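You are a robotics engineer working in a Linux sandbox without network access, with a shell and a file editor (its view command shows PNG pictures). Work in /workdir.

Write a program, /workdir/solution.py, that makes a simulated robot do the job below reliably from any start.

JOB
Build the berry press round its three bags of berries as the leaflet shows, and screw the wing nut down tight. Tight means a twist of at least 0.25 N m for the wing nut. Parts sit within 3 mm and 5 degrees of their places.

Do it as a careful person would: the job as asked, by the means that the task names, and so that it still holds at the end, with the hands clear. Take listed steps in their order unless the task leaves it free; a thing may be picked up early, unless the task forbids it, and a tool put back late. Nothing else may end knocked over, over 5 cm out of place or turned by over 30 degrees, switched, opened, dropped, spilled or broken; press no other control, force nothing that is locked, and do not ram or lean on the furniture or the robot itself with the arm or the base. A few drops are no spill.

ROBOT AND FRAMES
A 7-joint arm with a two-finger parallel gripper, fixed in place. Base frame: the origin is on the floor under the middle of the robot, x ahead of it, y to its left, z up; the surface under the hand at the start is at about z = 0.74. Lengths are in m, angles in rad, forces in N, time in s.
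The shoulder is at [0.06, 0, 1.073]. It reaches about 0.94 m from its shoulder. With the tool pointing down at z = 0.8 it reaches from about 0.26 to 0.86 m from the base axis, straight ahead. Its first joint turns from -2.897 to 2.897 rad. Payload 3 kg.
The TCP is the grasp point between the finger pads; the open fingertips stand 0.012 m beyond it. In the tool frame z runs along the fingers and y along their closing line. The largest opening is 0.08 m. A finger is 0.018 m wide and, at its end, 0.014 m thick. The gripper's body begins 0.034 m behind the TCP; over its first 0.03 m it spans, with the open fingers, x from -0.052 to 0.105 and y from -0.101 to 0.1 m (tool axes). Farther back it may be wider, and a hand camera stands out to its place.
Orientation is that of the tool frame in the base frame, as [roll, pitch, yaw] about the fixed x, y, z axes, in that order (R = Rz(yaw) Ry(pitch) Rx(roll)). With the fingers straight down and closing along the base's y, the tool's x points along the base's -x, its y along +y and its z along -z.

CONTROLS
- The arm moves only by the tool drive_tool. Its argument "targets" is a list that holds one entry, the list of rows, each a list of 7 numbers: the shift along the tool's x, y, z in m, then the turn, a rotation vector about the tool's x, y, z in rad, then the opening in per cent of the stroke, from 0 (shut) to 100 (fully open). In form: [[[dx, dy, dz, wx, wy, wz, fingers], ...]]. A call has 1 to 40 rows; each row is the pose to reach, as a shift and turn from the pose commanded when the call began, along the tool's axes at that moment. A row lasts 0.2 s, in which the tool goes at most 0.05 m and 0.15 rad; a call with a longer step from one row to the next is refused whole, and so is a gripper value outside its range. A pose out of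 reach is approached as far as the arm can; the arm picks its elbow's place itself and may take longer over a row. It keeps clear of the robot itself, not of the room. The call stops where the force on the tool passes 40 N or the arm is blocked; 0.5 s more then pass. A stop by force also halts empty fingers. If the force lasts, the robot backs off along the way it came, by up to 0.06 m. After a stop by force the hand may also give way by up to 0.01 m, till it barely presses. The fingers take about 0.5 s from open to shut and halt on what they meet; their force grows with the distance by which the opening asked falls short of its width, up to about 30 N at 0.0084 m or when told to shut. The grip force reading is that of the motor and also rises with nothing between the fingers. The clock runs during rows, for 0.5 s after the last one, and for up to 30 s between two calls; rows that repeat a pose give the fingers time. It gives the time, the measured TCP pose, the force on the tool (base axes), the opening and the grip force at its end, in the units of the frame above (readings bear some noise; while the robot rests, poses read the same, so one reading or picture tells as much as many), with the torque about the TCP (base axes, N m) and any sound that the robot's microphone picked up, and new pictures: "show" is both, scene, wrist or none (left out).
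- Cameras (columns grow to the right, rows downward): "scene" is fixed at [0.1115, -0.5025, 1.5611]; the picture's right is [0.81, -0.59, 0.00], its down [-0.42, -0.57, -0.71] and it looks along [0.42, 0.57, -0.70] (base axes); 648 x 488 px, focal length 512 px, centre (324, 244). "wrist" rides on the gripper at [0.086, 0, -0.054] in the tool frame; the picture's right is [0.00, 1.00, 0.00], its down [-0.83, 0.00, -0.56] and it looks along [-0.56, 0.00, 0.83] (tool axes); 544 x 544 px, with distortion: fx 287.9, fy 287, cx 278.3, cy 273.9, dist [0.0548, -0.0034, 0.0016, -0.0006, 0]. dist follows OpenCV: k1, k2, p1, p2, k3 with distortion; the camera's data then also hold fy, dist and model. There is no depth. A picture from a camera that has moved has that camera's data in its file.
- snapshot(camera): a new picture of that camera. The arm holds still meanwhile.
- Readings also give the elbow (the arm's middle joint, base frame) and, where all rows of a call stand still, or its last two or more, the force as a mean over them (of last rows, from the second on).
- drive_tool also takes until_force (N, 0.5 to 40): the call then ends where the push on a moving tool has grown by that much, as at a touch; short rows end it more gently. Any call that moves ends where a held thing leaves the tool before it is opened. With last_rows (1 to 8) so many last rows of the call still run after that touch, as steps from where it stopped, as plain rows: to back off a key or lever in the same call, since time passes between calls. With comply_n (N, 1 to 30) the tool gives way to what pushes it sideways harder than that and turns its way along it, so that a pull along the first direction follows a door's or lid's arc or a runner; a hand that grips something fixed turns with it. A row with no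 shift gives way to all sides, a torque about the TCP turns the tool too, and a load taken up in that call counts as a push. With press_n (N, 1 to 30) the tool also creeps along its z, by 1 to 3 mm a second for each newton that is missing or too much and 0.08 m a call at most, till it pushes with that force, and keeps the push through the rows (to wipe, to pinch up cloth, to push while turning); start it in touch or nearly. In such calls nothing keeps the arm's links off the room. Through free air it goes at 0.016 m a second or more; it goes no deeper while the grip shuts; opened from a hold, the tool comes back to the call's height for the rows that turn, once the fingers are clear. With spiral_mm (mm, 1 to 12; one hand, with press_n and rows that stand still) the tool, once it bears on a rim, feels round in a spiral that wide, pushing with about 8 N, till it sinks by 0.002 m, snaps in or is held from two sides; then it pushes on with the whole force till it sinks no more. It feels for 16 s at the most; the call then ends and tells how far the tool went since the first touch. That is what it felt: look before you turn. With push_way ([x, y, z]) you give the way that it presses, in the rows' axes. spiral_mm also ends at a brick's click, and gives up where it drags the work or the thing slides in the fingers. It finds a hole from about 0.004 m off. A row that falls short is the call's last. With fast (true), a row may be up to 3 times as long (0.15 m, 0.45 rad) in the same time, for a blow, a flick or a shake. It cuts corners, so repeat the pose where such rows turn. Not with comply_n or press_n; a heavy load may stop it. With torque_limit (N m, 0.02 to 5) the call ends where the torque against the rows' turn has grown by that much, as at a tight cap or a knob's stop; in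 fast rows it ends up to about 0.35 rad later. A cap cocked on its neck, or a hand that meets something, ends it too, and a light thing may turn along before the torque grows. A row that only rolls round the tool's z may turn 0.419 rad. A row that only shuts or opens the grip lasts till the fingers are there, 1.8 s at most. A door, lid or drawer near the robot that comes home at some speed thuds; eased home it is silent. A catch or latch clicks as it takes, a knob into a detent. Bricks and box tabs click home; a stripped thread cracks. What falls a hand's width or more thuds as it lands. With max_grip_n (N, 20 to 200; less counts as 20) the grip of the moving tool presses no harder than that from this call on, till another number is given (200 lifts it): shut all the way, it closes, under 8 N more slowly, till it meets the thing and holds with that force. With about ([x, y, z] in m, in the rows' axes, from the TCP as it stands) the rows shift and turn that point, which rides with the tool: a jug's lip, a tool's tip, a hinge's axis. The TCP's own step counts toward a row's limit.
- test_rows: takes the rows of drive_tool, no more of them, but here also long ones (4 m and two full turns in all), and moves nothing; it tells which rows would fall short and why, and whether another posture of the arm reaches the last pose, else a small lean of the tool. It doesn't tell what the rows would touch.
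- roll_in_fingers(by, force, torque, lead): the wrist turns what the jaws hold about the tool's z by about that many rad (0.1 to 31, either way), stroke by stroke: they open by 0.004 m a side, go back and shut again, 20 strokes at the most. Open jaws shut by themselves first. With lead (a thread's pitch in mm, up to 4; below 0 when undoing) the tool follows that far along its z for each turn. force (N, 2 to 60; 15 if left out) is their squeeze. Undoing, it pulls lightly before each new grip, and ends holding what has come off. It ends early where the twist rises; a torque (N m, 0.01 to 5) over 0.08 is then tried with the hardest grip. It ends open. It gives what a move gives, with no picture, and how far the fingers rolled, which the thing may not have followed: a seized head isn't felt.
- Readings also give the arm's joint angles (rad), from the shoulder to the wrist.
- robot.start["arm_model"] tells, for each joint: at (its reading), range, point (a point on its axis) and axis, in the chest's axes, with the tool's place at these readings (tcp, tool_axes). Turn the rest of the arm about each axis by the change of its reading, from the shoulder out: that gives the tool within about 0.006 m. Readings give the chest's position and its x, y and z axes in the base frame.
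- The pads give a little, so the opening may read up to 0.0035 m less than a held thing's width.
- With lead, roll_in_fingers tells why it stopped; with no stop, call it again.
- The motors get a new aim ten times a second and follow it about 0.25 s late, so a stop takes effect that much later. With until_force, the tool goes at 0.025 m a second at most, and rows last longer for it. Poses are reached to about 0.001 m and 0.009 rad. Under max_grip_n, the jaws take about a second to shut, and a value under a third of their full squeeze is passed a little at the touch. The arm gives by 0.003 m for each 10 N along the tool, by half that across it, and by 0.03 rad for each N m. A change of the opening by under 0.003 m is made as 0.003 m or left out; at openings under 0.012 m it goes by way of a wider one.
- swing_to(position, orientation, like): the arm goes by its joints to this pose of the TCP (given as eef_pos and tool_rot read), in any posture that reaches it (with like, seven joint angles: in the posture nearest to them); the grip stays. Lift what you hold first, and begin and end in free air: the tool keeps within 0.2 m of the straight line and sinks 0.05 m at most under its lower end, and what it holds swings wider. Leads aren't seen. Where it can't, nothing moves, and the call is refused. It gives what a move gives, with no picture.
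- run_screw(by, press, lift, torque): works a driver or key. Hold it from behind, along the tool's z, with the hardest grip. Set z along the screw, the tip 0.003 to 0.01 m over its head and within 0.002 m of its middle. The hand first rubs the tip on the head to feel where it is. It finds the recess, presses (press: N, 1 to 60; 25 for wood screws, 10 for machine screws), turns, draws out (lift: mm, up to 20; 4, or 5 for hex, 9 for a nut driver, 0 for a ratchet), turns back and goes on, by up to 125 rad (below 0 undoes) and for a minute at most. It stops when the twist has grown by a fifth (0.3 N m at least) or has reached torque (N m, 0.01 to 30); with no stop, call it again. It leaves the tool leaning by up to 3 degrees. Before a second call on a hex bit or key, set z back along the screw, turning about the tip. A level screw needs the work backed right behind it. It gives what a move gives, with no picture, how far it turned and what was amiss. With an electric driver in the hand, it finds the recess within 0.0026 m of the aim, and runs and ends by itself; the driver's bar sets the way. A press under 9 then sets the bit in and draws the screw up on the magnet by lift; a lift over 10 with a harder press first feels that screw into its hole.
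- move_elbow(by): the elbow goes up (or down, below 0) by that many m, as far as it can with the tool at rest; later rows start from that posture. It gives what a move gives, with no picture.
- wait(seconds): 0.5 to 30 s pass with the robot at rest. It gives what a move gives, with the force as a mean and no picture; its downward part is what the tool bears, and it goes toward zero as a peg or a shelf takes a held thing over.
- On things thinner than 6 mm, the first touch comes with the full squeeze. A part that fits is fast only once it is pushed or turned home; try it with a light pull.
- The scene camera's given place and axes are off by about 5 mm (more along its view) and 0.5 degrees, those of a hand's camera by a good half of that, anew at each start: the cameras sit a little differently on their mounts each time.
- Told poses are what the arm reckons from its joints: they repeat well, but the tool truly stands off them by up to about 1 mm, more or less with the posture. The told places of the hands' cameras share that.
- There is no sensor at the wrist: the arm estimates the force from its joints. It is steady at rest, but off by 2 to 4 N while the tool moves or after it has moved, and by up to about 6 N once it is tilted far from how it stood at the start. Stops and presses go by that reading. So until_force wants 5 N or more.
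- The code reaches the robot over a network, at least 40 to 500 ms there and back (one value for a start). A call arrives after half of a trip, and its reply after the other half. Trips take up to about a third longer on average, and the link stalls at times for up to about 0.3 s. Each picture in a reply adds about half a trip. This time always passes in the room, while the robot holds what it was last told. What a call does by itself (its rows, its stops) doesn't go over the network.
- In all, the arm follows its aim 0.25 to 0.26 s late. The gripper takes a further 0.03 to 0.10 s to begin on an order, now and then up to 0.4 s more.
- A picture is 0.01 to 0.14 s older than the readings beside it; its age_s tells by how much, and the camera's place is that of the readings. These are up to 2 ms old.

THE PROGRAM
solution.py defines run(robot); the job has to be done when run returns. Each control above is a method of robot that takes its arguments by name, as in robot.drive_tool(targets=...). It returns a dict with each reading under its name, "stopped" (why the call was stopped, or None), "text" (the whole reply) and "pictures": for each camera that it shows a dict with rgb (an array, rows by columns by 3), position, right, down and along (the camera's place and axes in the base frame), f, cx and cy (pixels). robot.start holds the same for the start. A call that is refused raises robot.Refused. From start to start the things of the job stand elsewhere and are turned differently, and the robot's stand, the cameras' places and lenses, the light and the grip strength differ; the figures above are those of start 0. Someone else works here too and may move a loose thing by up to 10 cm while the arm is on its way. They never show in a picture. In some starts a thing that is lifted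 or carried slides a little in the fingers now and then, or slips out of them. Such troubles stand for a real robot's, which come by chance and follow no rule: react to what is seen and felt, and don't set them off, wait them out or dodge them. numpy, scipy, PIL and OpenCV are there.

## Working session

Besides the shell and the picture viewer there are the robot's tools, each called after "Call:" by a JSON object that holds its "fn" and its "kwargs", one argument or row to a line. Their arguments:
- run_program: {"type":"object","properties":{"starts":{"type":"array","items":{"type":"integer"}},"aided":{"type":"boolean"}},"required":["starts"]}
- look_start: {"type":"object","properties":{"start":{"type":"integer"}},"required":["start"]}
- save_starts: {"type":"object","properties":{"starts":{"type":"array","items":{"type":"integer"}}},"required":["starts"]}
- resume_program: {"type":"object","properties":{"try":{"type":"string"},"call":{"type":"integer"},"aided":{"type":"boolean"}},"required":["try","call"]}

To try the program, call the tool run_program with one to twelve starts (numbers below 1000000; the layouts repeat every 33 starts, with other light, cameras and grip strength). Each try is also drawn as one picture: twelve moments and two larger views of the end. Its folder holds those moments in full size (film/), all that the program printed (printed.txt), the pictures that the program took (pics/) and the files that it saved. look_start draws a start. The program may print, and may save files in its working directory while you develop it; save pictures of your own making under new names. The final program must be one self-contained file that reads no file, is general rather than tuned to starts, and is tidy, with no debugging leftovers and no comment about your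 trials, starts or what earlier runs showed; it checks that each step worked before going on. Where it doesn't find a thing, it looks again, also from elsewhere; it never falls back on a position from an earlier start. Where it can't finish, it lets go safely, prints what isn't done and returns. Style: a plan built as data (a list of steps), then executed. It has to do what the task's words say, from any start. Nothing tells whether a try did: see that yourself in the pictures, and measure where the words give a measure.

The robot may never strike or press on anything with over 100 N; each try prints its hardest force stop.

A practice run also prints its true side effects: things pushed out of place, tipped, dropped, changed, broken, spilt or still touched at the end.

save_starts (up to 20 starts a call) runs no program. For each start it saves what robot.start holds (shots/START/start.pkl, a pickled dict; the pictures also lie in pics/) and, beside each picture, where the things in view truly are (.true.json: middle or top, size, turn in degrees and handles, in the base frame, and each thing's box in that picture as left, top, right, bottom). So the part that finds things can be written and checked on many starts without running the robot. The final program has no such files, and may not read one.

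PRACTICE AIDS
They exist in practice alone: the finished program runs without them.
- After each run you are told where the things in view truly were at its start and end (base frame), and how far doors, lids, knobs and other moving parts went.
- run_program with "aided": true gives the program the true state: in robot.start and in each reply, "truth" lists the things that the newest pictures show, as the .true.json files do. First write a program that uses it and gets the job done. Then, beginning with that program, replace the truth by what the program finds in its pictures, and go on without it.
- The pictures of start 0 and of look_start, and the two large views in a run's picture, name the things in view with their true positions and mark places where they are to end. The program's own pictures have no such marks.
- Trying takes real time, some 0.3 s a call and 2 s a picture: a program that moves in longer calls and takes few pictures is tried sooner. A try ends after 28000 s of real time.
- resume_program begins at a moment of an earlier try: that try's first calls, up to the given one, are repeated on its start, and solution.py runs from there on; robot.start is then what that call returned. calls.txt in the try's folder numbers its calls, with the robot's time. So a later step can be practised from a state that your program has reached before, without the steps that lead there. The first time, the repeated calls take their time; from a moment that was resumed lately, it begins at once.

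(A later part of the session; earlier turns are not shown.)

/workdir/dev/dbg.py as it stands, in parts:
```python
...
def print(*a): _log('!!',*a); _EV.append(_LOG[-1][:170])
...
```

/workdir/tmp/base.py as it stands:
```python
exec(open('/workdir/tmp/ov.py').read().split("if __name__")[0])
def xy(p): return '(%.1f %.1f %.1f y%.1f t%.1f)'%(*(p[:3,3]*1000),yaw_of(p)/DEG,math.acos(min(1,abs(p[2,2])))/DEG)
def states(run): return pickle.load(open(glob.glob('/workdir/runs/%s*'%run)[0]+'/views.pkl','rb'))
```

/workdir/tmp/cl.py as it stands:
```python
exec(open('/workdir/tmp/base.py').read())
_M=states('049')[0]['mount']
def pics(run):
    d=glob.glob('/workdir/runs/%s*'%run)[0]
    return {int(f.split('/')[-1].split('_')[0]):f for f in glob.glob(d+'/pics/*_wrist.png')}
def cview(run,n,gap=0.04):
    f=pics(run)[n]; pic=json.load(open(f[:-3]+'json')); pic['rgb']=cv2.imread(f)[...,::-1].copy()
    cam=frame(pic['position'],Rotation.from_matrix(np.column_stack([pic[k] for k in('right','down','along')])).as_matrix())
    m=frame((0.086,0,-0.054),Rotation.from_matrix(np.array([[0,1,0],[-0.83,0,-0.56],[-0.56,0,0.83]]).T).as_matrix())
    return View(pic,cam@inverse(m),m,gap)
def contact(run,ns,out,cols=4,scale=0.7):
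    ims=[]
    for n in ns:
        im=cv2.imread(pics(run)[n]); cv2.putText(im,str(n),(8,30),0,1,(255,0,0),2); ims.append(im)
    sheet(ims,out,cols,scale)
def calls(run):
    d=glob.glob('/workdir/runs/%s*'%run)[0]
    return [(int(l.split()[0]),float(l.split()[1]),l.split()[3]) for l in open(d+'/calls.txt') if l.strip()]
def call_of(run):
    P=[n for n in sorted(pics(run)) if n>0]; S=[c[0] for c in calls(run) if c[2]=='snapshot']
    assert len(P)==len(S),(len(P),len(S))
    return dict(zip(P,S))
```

```bash
cd /workdir; export OMP_NUM_THREADS=1; python - <<'E'
exec(open('/workdir/tmp/cl.py').read())
c=call_of('051_start138'); P=[p for p in sorted(c) if c[p]>=190][:40]; print([(p,c[p]) for p in P])
contact('051_start138',[p for p in P if 193<=c[p]<=199][:3]+[p for p in P if c[p]>215][8:11],'tmp/o.png',3,0.8)
E
```

```text
[(228, 191), (231, 193), (234, 195), (236, 197), (238, 199), (241, 201), (243, 203), (245, 205), (247, 207), (249, 209), (252, 211), (254, 213), (256, 215), (258, 217), (260, 219), (263, 221), (265, 223), (267, 225), (270, 227), (272, 229), (274, 231), (276, 233), (278, 235), (280, 237), (285, 241), (287, 243), (289, 245), (291, 247), (293, 249), (296, 251), (298, 253), (304, 259), (306, 261), (313, 268), (315, 270), (323, 277), (325, 279), (331, 285), (333, 287), (339, 293)]
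```

View /workdir/tmp/o.png

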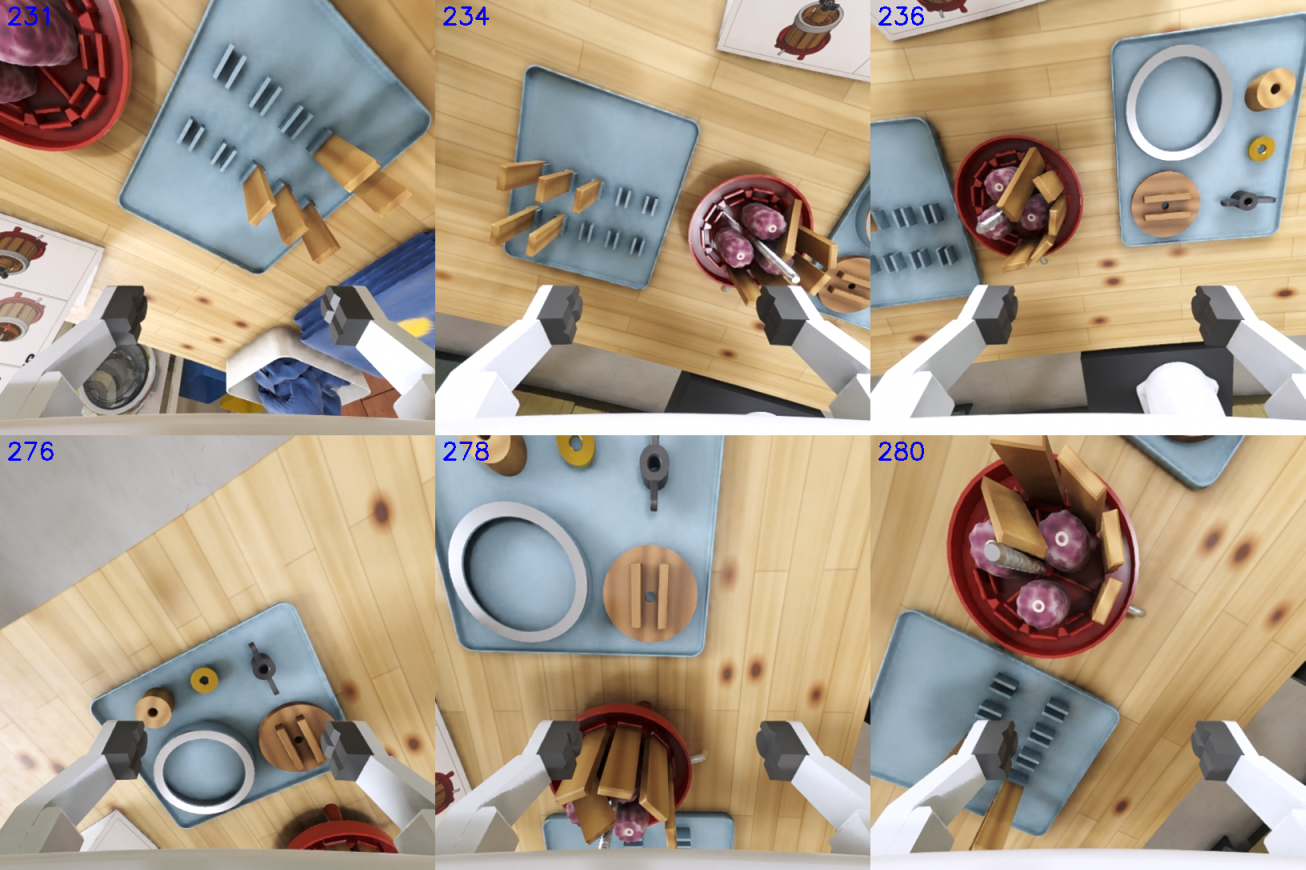

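```bash
cd /workdir && wc -l dev/p*.py && cat dev/p6_job.py | sed -n 1,420p
```

```text
  102 dev/p1_geo.py
  224 dev/p2_shapes.py
  159 dev/p3_view.py
  149 dev/p4_find.py
  168 dev/p5_arm.py
  954 dev/p6_job.py
 1756 total
# ---------------------------------------------------------------- the parts and how they are handled

@dataclass(eq=False)
class Part:
    """Heights are those of the part's underside above the table."""
    shape: Shape
    count: int
    width: float            # between the pads
    slack: float            # how much wider the jaws open to take it
    grips: list             # poses of the hand in the part's frame
    turns: tuple = ()       # turns about its axis that are as good in its seat
    entry: float = 0.0      # where it begins to enter its seat
    engaged: float = 0.0    # from here down it may be let go
    room: float = 1.2 * MM  # kept between the hand and the press
    tolerance: float = 2.6 * MM
    play: tuple = (1.2 * MM, 1.2 * MM, 0.0)
    levels: tuple = (4 * MM,)       # at which it is searched for
    least: float = 0.45             # a fit that scores less is none
    sure: float = 0.62              # a fit that scores less is in doubt
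    wobble: tuple = (2 * MM, 0.4 * MM, 2 * MM, 0.01, 0.05, 0.01)
    askew: float = 0.0              # how much wider it may be where it is taken at a slant
    holder: Shape = None            # what stays on the tray where it is taken
    becomes: "Part" = None          # of a fallen part: what it is once it has been set down or tipped over
    righted: np.ndarray = None      # the frame that it then has
    spots: list = None              # where on a tray it is set down, if not on the bare table

    @property
    def kind(self):
        return self if self.becomes is None else self.becomes.kind

    @property
    def opening(self):
        return self.width + self.slack


@dataclass(eq=False)
class Thing:
    part: Part
    pose: np.ndarray
    missed: tuple = ()      # the hand's poses in which the fingers missed it


def alike(one, other):
    return one.part.shape is other.part.shape and apart(one.pose, other.pose) < 7 * MM


ALL_ROUND = np.arange(0, 360, 10) * DEG
BOTH_WAYS = np.array([0, math.pi])
FLOOR, SOCKET_TOP, STAVE_TOP, SPINDLE_TOP = 36 * MM, 51 * MM, 151 * MM, 194 * MM
BARE_PLACES = [upright(x, y, TABLE, yaw) for x, y, yaw in grid(np.arange(0.3, 0.47, 0.04), np.arange(-0.25, 0.51, 0.05), ALL_ROUND)
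               if math.hypot(x, y) > 0.42]
FOREGROUND = [upright(0.38, y, TABLE) for y in (0.45, 0.15, -0.15)]
NEAR_SIDE = [upright(-0.128, y, 4 * MM, yaw) for y, yaw in grid(span(0.1, 0.025), ALL_ROUND)]       # of a tray
MIDDLE = [upright(x, y, 4 * MM, yaw) for x, y, yaw in grid(span(0.06, 0.03), span(0.03, 0.03), ALL_ROUND)]

BAGS = Part(BAG, 3, 46.5 * MM, 22 * MM, [hand_at(69 * MM * UP, yaw, lean * DEG) for lean in (13, 17, 21) for yaw in ALL_ROUND],
            ALL_ROUND, entry=SOCKET_TOP, engaged=FLOOR + 6 * MM)
STAVES = Part(STAVE, 10, 9.3 * MM, 18 * MM,
              [hand_at(z * MM * UP, yaw, lean * DEG) for z, lean in ((117, 0), (116, 10), (115, 20), (115, 30), (121, 0)) for yaw in BOTH_WAYS],
              BOTH_WAYS, entry=SOCKET_TOP, engaged=SOCKET_TOP - 2.5 * MM, room=2.7 * MM, play=(2.5 * MM, 0.7 * MM, 0.0),
              least=0.56, holder=SLOT, righted=np.eye(4), spots=NEAR_SIDE)
HOOPS = Part(HOOP, 1, 15 * MM, 24 * MM,
             [hand_at(74 * MM * heading(at) + 23.5 * MM * UP, at + side * math.pi / 2) for at in ALL_ROUND for side in (1, -1)],
             ALL_ROUND, entry=STAVE_TOP, engaged=STAVE_TOP - 4 * MM, tolerance=2.1 * MM, sure=0.78,
             wobble=(1.5 * MM, 0.7 * MM, 2 * MM, 0.03, 0.04, 0.02))
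BOARDS = Part(BOARD, 1, 45.8 * MM, 16 * MM, [hand_at(30 * MM * heading(yaw) + 27.2 * MM * UP, yaw) for yaw in BOTH_WAYS],
              BOTH_WAYS, entry=SPINDLE_TOP, engaged=118 * MM, sure=0.78)
BLOCKS = Part(BLOCK, 1, 52 * MM, 18 * MM, [hand_at(24.5 * MM * UP, yaw) for yaw in ALL_ROUND],
              ALL_ROUND, entry=SPINDLE_TOP, engaged=146 * MM, sure=0.75)
WASHERS = Part(WASHER, 1, 39.4 * MM, 7.5 * MM, [hand_at(z * MM * UP, yaw) for z in (10, 13) for yaw in ALL_ROUND],
               ALL_ROUND, entry=SPINDLE_TOP, engaged=186 * MM, levels=(12 * MM, 4 * MM), sure=0.75, holder=PEDESTAL)
NUTS = Part(NUT, 1, 30.8 * MM, 18 * MM, [hand_at(24 * MM * UP, yaw) for yaw in BOTH_WAYS],
            ALL_ROUND, entry=SPINDLE_TOP, engaged=191 * MM)
ON_TRAYS = (BAGS, HOOPS, BOARDS, BLOCKS, WASHERS, NUTS)
PARTS = (STAVES, *ON_TRAYS)


def lying_grips(level, ends, alongs, backs, leans, rolls=(0,), skews=(0,)):
    """Grips across a lying part, towards one end of it and with the camera beyond that end; in mm and degrees."""
    return [upright(yaw=end * DEG) @ frame((along * MM, 0, level * MM), spin([roll * DEG, 0, 0]))
            @ hand_at(np.zeros(3), math.pi + skew * DEG, -lean * DEG) @ frame((0, 0, -back * MM))
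            for end, along, back, lean, roll, skew in grid(ends, alongs, backs, leans, rolls, skews)]


FALLEN = (
    Part(FLAT_STAVE, 0, 34 * MM, 11 * MM, lying_grips(5, (0, 180), range(46, 20, -4), (5, 8.3, 10), (0, 15), (-15, 0, 15)),
         levels=(3 * MM, 19 * MM), least=0.56, wobble=(2 * MM, 0.7 * MM, 2 * MM, 0.1, 0.05, 0.01),
         becomes=STAVES, righted=frame((-57.5 * MM, 0, 5 * MM), [[0, 0, 1], [1, 0, 0], [0, 1, 0]])),
    Part(EDGE_STAVE, 0, 9.3 * MM, 12 * MM, lying_grips(28, (0, 180), range(46, 20, -4), (2, 7), (0, 15)),
         least=0.56, becomes=STAVES, righted=frame((-57.5 * MM, 0, 17 * MM), [[0, 0, 1], [0, -1, 0], [1, 0, 0]])),
)
# A fallen stave that cannot be taken so as to stand it up is taken anyhow and laid out in the open.
ROUGH_GRIPS = lying_grips(17, (0, 180), span(48, 16), (-2, 3, 8.3, 10.5, 13), span(30, 15), (0, -15, 15), (0, -20, 20))
AWKWARD = tuple(Part(part.shape, 0, 9.3 * MM, 42 * MM, ROUGH_GRIPS, least=part.least, askew=32 * MM, becomes=part, righted=np.eye(4))
                for part in FALLEN)
# A toppled bag is taken anyhow and laid out in the open, where it can be taken by its head and stood up.
LAID_OUT = Part(LYING_BAG, 0, 46.5 * MM, 22 * MM, lying_grips(23, [0], [20], [3], [25]),
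                becomes=BAGS, righted=frame((-39 * MM, 0, 23 * MM), [[0, 0, 1], [0, 1, 0], [-1, 0, 0]]))
TOPPLED = Part(LYING_BAG, 0, 46.5 * MM, 30 * MM, lying_grips(23, (0, 180), (0, 7, 14, 21), [4], (0, 15, -15, -30), (0, -15, 15), (0, -30, 30)),
               askew=16 * MM, becomes=LAID_OUT, righted=np.eye(4))


def grip_frame(thing):
    """The frame in which the thing's grips are given; that of an awkward stave is level across, however it lies rolled."""
    if thing.part not in AWKWARD:
        return thing.pose
    along = thing.pose[:3, 0]
    across = unit(np.cross(UP, along))
    middle = carry(thing.pose, thing.part.shape.hull.mean(0))
    return frame(middle, np.column_stack([along, across, np.cross(along, across)])) @ upright(z=-17 * MM)


def rear_corner(shape):
    return shape.hull[np.argmax(shape.hull @ [-0.1, 0, 1])] * [1, 0, 1]


def to_tip(shape, becomes, landing):
    """A tumbled part that the shut fingertips, set behind its upper rear corner, tip over its front edge."""
    place = rear_corner(shape) + (-9 * MM - TIPPING_GAP, 0, 12 * MM - TIPPING_DEPTH)
    return Part(shape, 0, 0.0, 0.0, [hand_at(place, yaw) for yaw in BOTH_WAYS], becomes=becomes, righted=landing)


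def to_lay_out(shape, width, becomes):
    """A part on its side, taken by its two faces."""
    grips = [hand_at((rear_corner(shape)[2] - 8 * MM) * UP, yaw + math.pi / 2) for yaw in BOTH_WAYS]
    return Part(shape, 0, width, 16 * MM, grips, becomes=becomes, righted=shape.barrel.pose @ becomes.shape.barrel.back, spots=MIDDLE)


# The block or the nut on its side is laid out on a tray, where it does not slide, and is tipped upright there.
TIPPING_GAP, TIPPING_DEPTH = 5 * MM, 7 * MM
LAID_BLOCK = to_tip(LYING_BLOCK, BLOCKS, upright(41 * MM))
LAID_NUT = to_tip(LYING_NUTS[0], NUTS, upright(29 * MM, yaw=math.pi / 2))
ON_SIDE = (*(to_lay_out(shape, 25.5 * MM, LAID_NUT) for shape in LYING_NUTS), to_lay_out(LYING_BLOCK, 29.5 * MM, LAID_BLOCK))
ON_WINGS = to_tip(UPSET_NUT, ON_SIDE[0], upright(22 * MM))
TUMBLED = (*ON_SIDE, ON_WINGS)
TO_TIP = (LAID_BLOCK, LAID_NUT, ON_WINGS)

SLIDES = grid(span(6 * MM, 1.5 * MM), [0], np.arange(-9, 13, 1.5) * MM, [0], span(14 * DEG, DEG), [0])
NUDGES = grid(span(6 * MM, MM), span(6 * MM, MM), [0], [0], [0], span(3 * DEG, DEG))
ROLLS = grid(span(6 * MM, 1.5 * MM), span(30 * MM, 1.5 * MM), [0], [0], [0], span(8 * DEG, 4 * DEG))
PERCHES = grid(span(4 * MM, 2 * MM), span(4 * MM, 2 * MM), np.arange(0, 25, 2) * MM, span(0.06, 0.03), span(0.06, 0.03), [0])
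TURNS = grid([0], [0], span(3 * MM, 1.5 * MM), [0], [0], span(60 * DEG, 3 * DEG))
RING_SHIFTS = grid(span(5 * MM, 0.5 * MM), span(5 * MM, 0.5 * MM), span(4 * MM, 4 * MM), [0], [0], [0])
SEARCH = np.array([(0, 0, 0), (0, 0, 0), (1, 0, 0), (-1, 0, 0), (0, 1, 0), (0, -1, 0), (2, 0, 0), (-2, 0, 0)])

SURVEYS = (  # x, y, distance of the camera, turn of the hand against its bearing
    [(0.64, 0.45, 0.43, 160 * DEG), (0.62, 0.13, 0.43, 160 * DEG), (0.62, -0.19, 0.43, 160 * DEG)],
    [(x, y, 0.33, 90 * DEG) for x, ys in ((0.5, (-0.25, 0.0, 0.25, 0.5)), (0.7, (0.5, 0.25, 0.0, -0.25))) for y in ys],
)
CALIBRATION_POSES = (  # turn against the bearing, offset from the spindle, height, lean
    (170 * DEG, 0.01, 0.25, 0.0), (85 * DEG, 0.01, 0.25, 0.2), (0.0, 0.03, 0.26, 0.4), (0.0, -0.03, 0.24, -0.15), (-90 * DEG, 0.01, 0.25, 0.0))
TIGHT = 0.55


# ---------------------------------------------------------------- the job

class Job:
    def __init__(self, robot):
        self.arm = Arm(robot)
        self.pan = None
        self.trays = []
        self.loose = []         # things still to be fitted
        self.built = []         # things in the press, with poses in the pan's frame
        self.held = None        # the thing in the hand, with its pose in the hand's frame
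        self.taken_from = None
        self.mirages = []       # sightings that a close look did not bear out
        self.holders = []       # shapes and poses of the holders from which parts were taken
        self.leads = []         # where fallen staves are looked for, the likeliest place first
        self.tray_home = None

    # -------- what is where

    def press(self):
        return [] if self.pan is None else [(PAN, self.pan)] + [(t.part.shape, self.pan @ t.pose) for t in self.built]

    def parts(self, without=None):
        return self.press() + [(t.part.shape, t.pose) for t in self.loose if t is not without]

    def scenery(self, without=None):
        return self.parts(without) + [(TRAY, pose) for pose in self.trays] + self.holders

    def in_hand(self):
        return [(self.held.part.shape, self.arm.pose @ self.held.pose)] if self.held else []

    def tray_under(self, pose):
        return next((tray for tray in self.trays if np.all(np.abs((inverse(tray) @ pose)[:2, 3]) < (0.167, 0.14))), None)

    def ground(self, pose):
        return TABLE + (0.0 if self.tray_under(pose) is None else 4 * MM)

    # -------- moving about

    def go(self, *targets, **options):
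        """A move that nothing should stop."""
        stopped = self.arm.move(*targets, **options)
        self.check_hold()
        if stopped:
            raise Trouble(f"the arm was stopped: {stopped}")

    def check_hold(self):
        if self.held and self.arm.gap < self.held.part.width - 5 * MM:
            part, self.held = self.held.part, None
            self.loose.append(Thing(part, self.taken_from))
            self.note_loss(part, self.arm.pose)
            raise Trouble(f"the {part.shape.name} slipped out of the fingers")

    def note_loss(self, part, place):
        if part.kind is STAVES:
            self.leads = [place] + [lead for lead in self.leads if apart(lead, place) > 0.08]

    def safe_height(self, hand, over_press):
        """The height of the hand at which it and its load clear the things below."""
        points = hand_points(self.arm.gap)
        if self.held:
            points = np.vstack([points, carry(self.held.pose, self.held.part.shape.hull)])
        return TABLE + (0.222 if over_press else 0.142) - (points @ hand[2, :3]).min()

    def travel(self, target):
        """Up, over and down to the target."""
        if self.arm.contorted():
            self.go(at_height(self.arm.aim, max(self.arm.aim[2, 3], self.safe_height(self.arm.aim, True) + 0.06)))
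            self.arm.unwind(hand_at(SHOULDER + 0.5 * heading(bearing(self.arm.aim)) + 0.08 * UP, bearing(self.arm.aim)))
        start = self.arm.aim
        route = [at_height(start, max(start[2, 3], self.safe_height(start, self.pan is None or apart(start, self.pan) < 0.15)))]
        end = at_height(target, max(target[2, 3], self.safe_height(target, self.pan is None or apart(target, self.pan) < 0.15)))
        legs = math.ceil(apart(start, target) / 0.15)
        for k in range(1, legs):
            stop = between(route[0], end, k / legs)
            stop = at_height(stop, max(stop[2, 3], self.safe_height(stop, self.pan is None or apart(stop, self.pan) < 0.25)))
            while stretch(stop) > LONGEST_STRETCH:
                stop = shifted(stop, -0.01 * heading(bearing(stop)))
            route.append(stop)
        self.go(route[0], *route, end, end, target, target, rest=0)
        self.arm.settle()

    def viewpoint(self, place, distance, turn, lean=0.3):
        """The reachable pose of the hand from which the camera has the place in the middle of its free view."""
        yaw = bearing(frame(place)) + turn
        for lean in np.arange(lean, -0.5, -0.1):
            hand = hand_at(place, yaw, lean)
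            camera = hand @ self.arm.mount
            ray = camera[:3, :3] @ [0, -0.28, 0.96]
            hand = shifted(hand, place - distance * ray - camera[:3, 3])
            if reachable(hand):
                return hand
        while stretch(hand) > EASY_STRETCH:
            hand = shifted(hand, -0.01 * heading(bearing(hand)))
        return hand

    def look_from(self, hand):
        """Takes a picture from this pose, or from as much higher as the hand needs room."""
        things = self.scenery()
        while min(clearance(carry(hand, hand_points(self.arm.opening)), things), wrist_room(hand, things)) < 12 * MM:
            hand = shifted(hand, 0.01 * UP)
        self.travel(hand)
        return self.arm.look()

    def handiest(self, hands, opening, things, also=lambda hand: 0.0):
        """The index of the pose with the most room and the least stretch, or None if none will do."""
        points, now = hand_points(opening), tilt_and_yaw(self.arm.aim)[1]
        costs = []
        for hand in hands:
            cost = math.inf
            body = carry(hand, points)
            if body[:, 2].min() > self.ground(hand) + 0.5 * MM and reachable(hand):
                room = clearance(body, things)
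                if room > 0.5 * MM:
                    tilt, yaw = tilt_and_yaw(hand)
                    cost = (max(0.0, 7 * MM - room) / MM + 0.3 * max(0.0, stretch(hand) - EASY_STRETCH) / MM
                            + 4 * np.linalg.norm(tilt) + 0.2 * abs(yaw - now) + also(hand))
            costs.append(cost)
        return int(np.argmin(costs)) if min(costs) < math.inf else None

    # -------- finding things

    def survey(self):
        """Looks over the table until the pan and all loose parts are found."""
        if not self.held:
            self.arm.opening = FULLY_OPEN
        fallen, views = self.find_fallen(), []
        for stops in SURVEYS:
            if abs(stops[-1][1] - self.arm.aim[1, 3]) < abs(stops[0][1] - self.arm.aim[1, 3]):
                stops = stops[::-1]
            views += [self.look_from(self.viewpoint(np.array([x, y, TABLE]), distance, turn)) for x, y, distance, turn in stops]
            if self.pan is None:
                self.pan = self.pan_among(views, ROUGHLY_RESTING)
            if self.pan is not None and self.take_stock(views, fallen):
                return
        if self.pan is None:
            raise Trouble("the pan is not to be seen")

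    def pan_among(self, views, sigma=RESTING):
        """The pan's pose as seen best, wherever it stands in the views."""
        found = []
        for view in views:
            found += sightings(view, PAN, TABLE, view.eye, 0.3, self.in_hand(), 4, sigma)
            if self.built:
                riders = [(t.part.shape, t.pose) for t in self.built]
                guesses = [pose for _, pose in found]
                if any(shape is HOOP for shape, _ in riders):
                    guesses += sweep(view, HOOP, TABLE + 133.5 * MM, view.eye, 0.3, 2)
                found = [self.loaded_pan(view, guess, riders) for guess in guesses]
        score, pose = max(found, key=lambda sighting: sighting[0], default=(0.0, None))
        return at_height(pose, TABLE) if score > 0.5 else None

    def loaded_pan(self, view, guess, riders):
        """Fits the pan at a guessed place, with what is built on it, over all its turns."""
        fits = []
        for yaw in yaw_of(self.pan) + span(45 * DEG, 3 * DEG):
            pose = upright(*guess[:2, 3], TABLE, yaw)
            things = [(PAN, pose)] + [(shape, pose @ seat) for shape, seat in riders]
            seen = [(view.edges(shape, place, things + self.in_hand()), place) for shape, place in things]
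            fits.append((sum(len(edges) * view.scores(edges, place, view.soft) for edges, place in seen), pose, things))
        _, pose, things = max(fits, key=lambda fit: fit[0])
        return track(view, PAN, pose, things[1:] + self.in_hand(), NUDGES, RESTING)[::-1]

    def take_stock(self, views, fallen):
        """Lists the trays and the loose parts anew; tells whether all were found."""
        trays = [sighting for view in views for sighting in sightings(view, TRAY, TABLE, view.eye, 0.25, self.press(), 3)]
        self.trays, self.loose = [], list(fallen)
        for score, pose in sorted(trays, key=lambda sighting: -sighting[0]):
            if score > 0.45 and all(apart(pose, tray) > 0.27 for tray in self.trays):
                self.trays.append(turned_like(pose, upright(), math.pi))
        found = self.in_slots(views) + self.search(views, ON_TRAYS)
        self.accept([(score, thing) for score, thing in found if self.tray_under(thing.pose) is not None])
        self.accept(found + self.search(views, (STAVES, TOPPLED, *TUMBLED)))
        return not any(self.missing(part) for part in PARTS)

    def missing(self, part):
        return max(0, part.count - sum(thing.part.kind is part for thing in self.built + self.loose + [self.held] if thing))

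    def in_slots(self, views):
        """The best sighting of a stave at each of the slots, whichever tray has them."""
        found = []
        for tray, slot in itertools.product(self.trays if self.missing(STAVES) else (), SLOT_PLACES):
            seen = [(score, Thing(STAVES, pose)) for view in views
                    for score, pose in sightings(view, STAVE, TABLE + slot[2], carry(tray, slot), 16 * MM, self.press(), 2)
                    if score > 0.42 and abs(wrapped(yaw_of(pose) - yaw_of(tray), math.pi)) < 6 * DEG]
            found += sorted(seen, key=lambda sighting: -sighting[0])[:1]
        return found

    def search(self, views, parts):
        """Scored sightings of the missing parts; one in an odd place, perhaps a picture on the leaflet, needs a second view."""
        seen = [(score, Thing(part, pose), view)
                for part in parts if self.missing(part.kind) for level in part.levels for view in views
                for score, pose in sightings(view, part.shape, TABLE + level, view.eye, 0.3, self.parts(), 3 + 3 * self.missing(part.kind))
                if score > 0.48]
        found, far_end = [], max((tray[0, 3] + 0.2 for tray in self.trays), default=math.inf)
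        for score, thing, view in seen:
            if thing.part is not STAVES and self.tray_under(thing.pose) is not None:
                found.append((score, thing))
            elif thing.pose[0, 3] < far_end and any(alike(thing, again) for _, again, other in seen if other is not view):
                found.append((score - 0.2, thing))
        return found

    def accept(self, found):
        """Lists the best sightings that leave each other room, as many as are missing."""
        for _, thing in sorted(found, key=lambda sighting: -sighting[0]):
            if (self.missing(thing.part.kind) and not any(alike(thing, t) for t in self.mirages + self.loose)
                    and not any(overlap((thing.part.shape, thing.pose), other) for other in self.parts())):
                self.loose.append(thing)

    def find_fallen(self):
        """Looks from three sides for staves that lie near the place where one was lost."""
        if not self.leads or sum(thing.part is STAVES for thing in self.built) == STAVES.count:
            return []
        place = at_height(self.leads[0], TABLE)[:3, 3]
        views = [self.look_from(self.viewpoint(place, 0.34, turn, 0.0)) for turn in (170 * DEG, 80 * DEG, -10 * DEG)]
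        return self.lying_in(views, place)

    def lying_in(self, views, place):
        fixed = self.press() + [(TRAY, pose) for pose in self.trays] + self.holders
        guesses = [(score, Thing(part, pose)) for part in FALLEN for level in part.levels for view in views
                   for score, pose in sightings(view, part.shape, TABLE + level, place, 0.2, fixed, 4)]
        tried, fits = [], []
        for _, thing in sorted(guesses, key=lambda guess: -guess[0]):
            if len(tried) < 14 and not any(alike(thing, other) for other in tried):
                tried.append(thing)
                score, pose = anneal(views, thing.part.shape, thing.pose, fixed)
                if score > 0.61 and lies_there(views, thing.part.shape, pose, fixed):
                    fits.append((score, Thing(thing.part, pose)))
        fallen = []
        for _, thing in sorted(fits, key=lambda fit: -fit[0]):
            if not (any(alike(thing, t) for t in self.mirages + fallen)
                    or any(overlap((thing.part.shape, thing.pose), (t.part.shape, t.pose), 3 * MM) for t in fallen)):
                fallen.append(thing)
        return fallen

    def calibrate(self):
        """Measures the camera's seat on the hand, and the pan, from five sides of the pan."""
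        views, poses = [], []
        for turn, offset, height, lean in CALIBRATION_POSES * 2:
            yaw = bearing(self.pan) + turn
            view = self.look_from(hand_at(self.pan[:3, 3] + offset * heading(yaw) + height * UP, yaw, lean))
            found = sightings(view, PAN, TABLE, self.pan[:3, 3], 0.15, [], 3, ROUGHLY_RESTING)
            if not found or found[0][0] < 0.5:
                self.pan = None
                self.survey()
                continue
            self.pan = at_height(upright(*found[0][1][:3, 3], yaw_of(found[0][1])), TABLE)
            views, poses = views[-4:] + [view], poses[-4:] + [found[0][1]]
            if len(views) == 5:
                mount, pan = calibrate(views, poses, self.arm.mount)
                fits = [refine([view], PAN, pan, [], RESTING) for view in views]
                if all(score > 0.6 and apart(pose, pan) < 0.9 * MM for pose, score in fits):
                    self.arm.mount = mount
                    self.pan = pan @ upright(yaw=SOCKETS[np.argmax(sum(spout_scores(view, pan, []) for view in views))])
                    return
                for view in views:
                    view.mount = self.arm.mount
        raise Trouble("the views of the pan do not agree")

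    def watch_pan(self, view):
        """Updates the pan's pose; tells whether it still stood where it was last seen."""
        others = self.scenery()[1:] + self.in_hand()
        if len(view.edges(PAN, self.pan, others)) < 60:
            return True
        pose, score = track(view, PAN, self.pan, others, NUDGES, (1.5 * MM, 1.5 * MM, 1e-5, 1e-5, 1e-5, 0.015))
        if score > 0.5:
            still, self.pan = apart(pose, self.pan) < 3 * MM, pose
```

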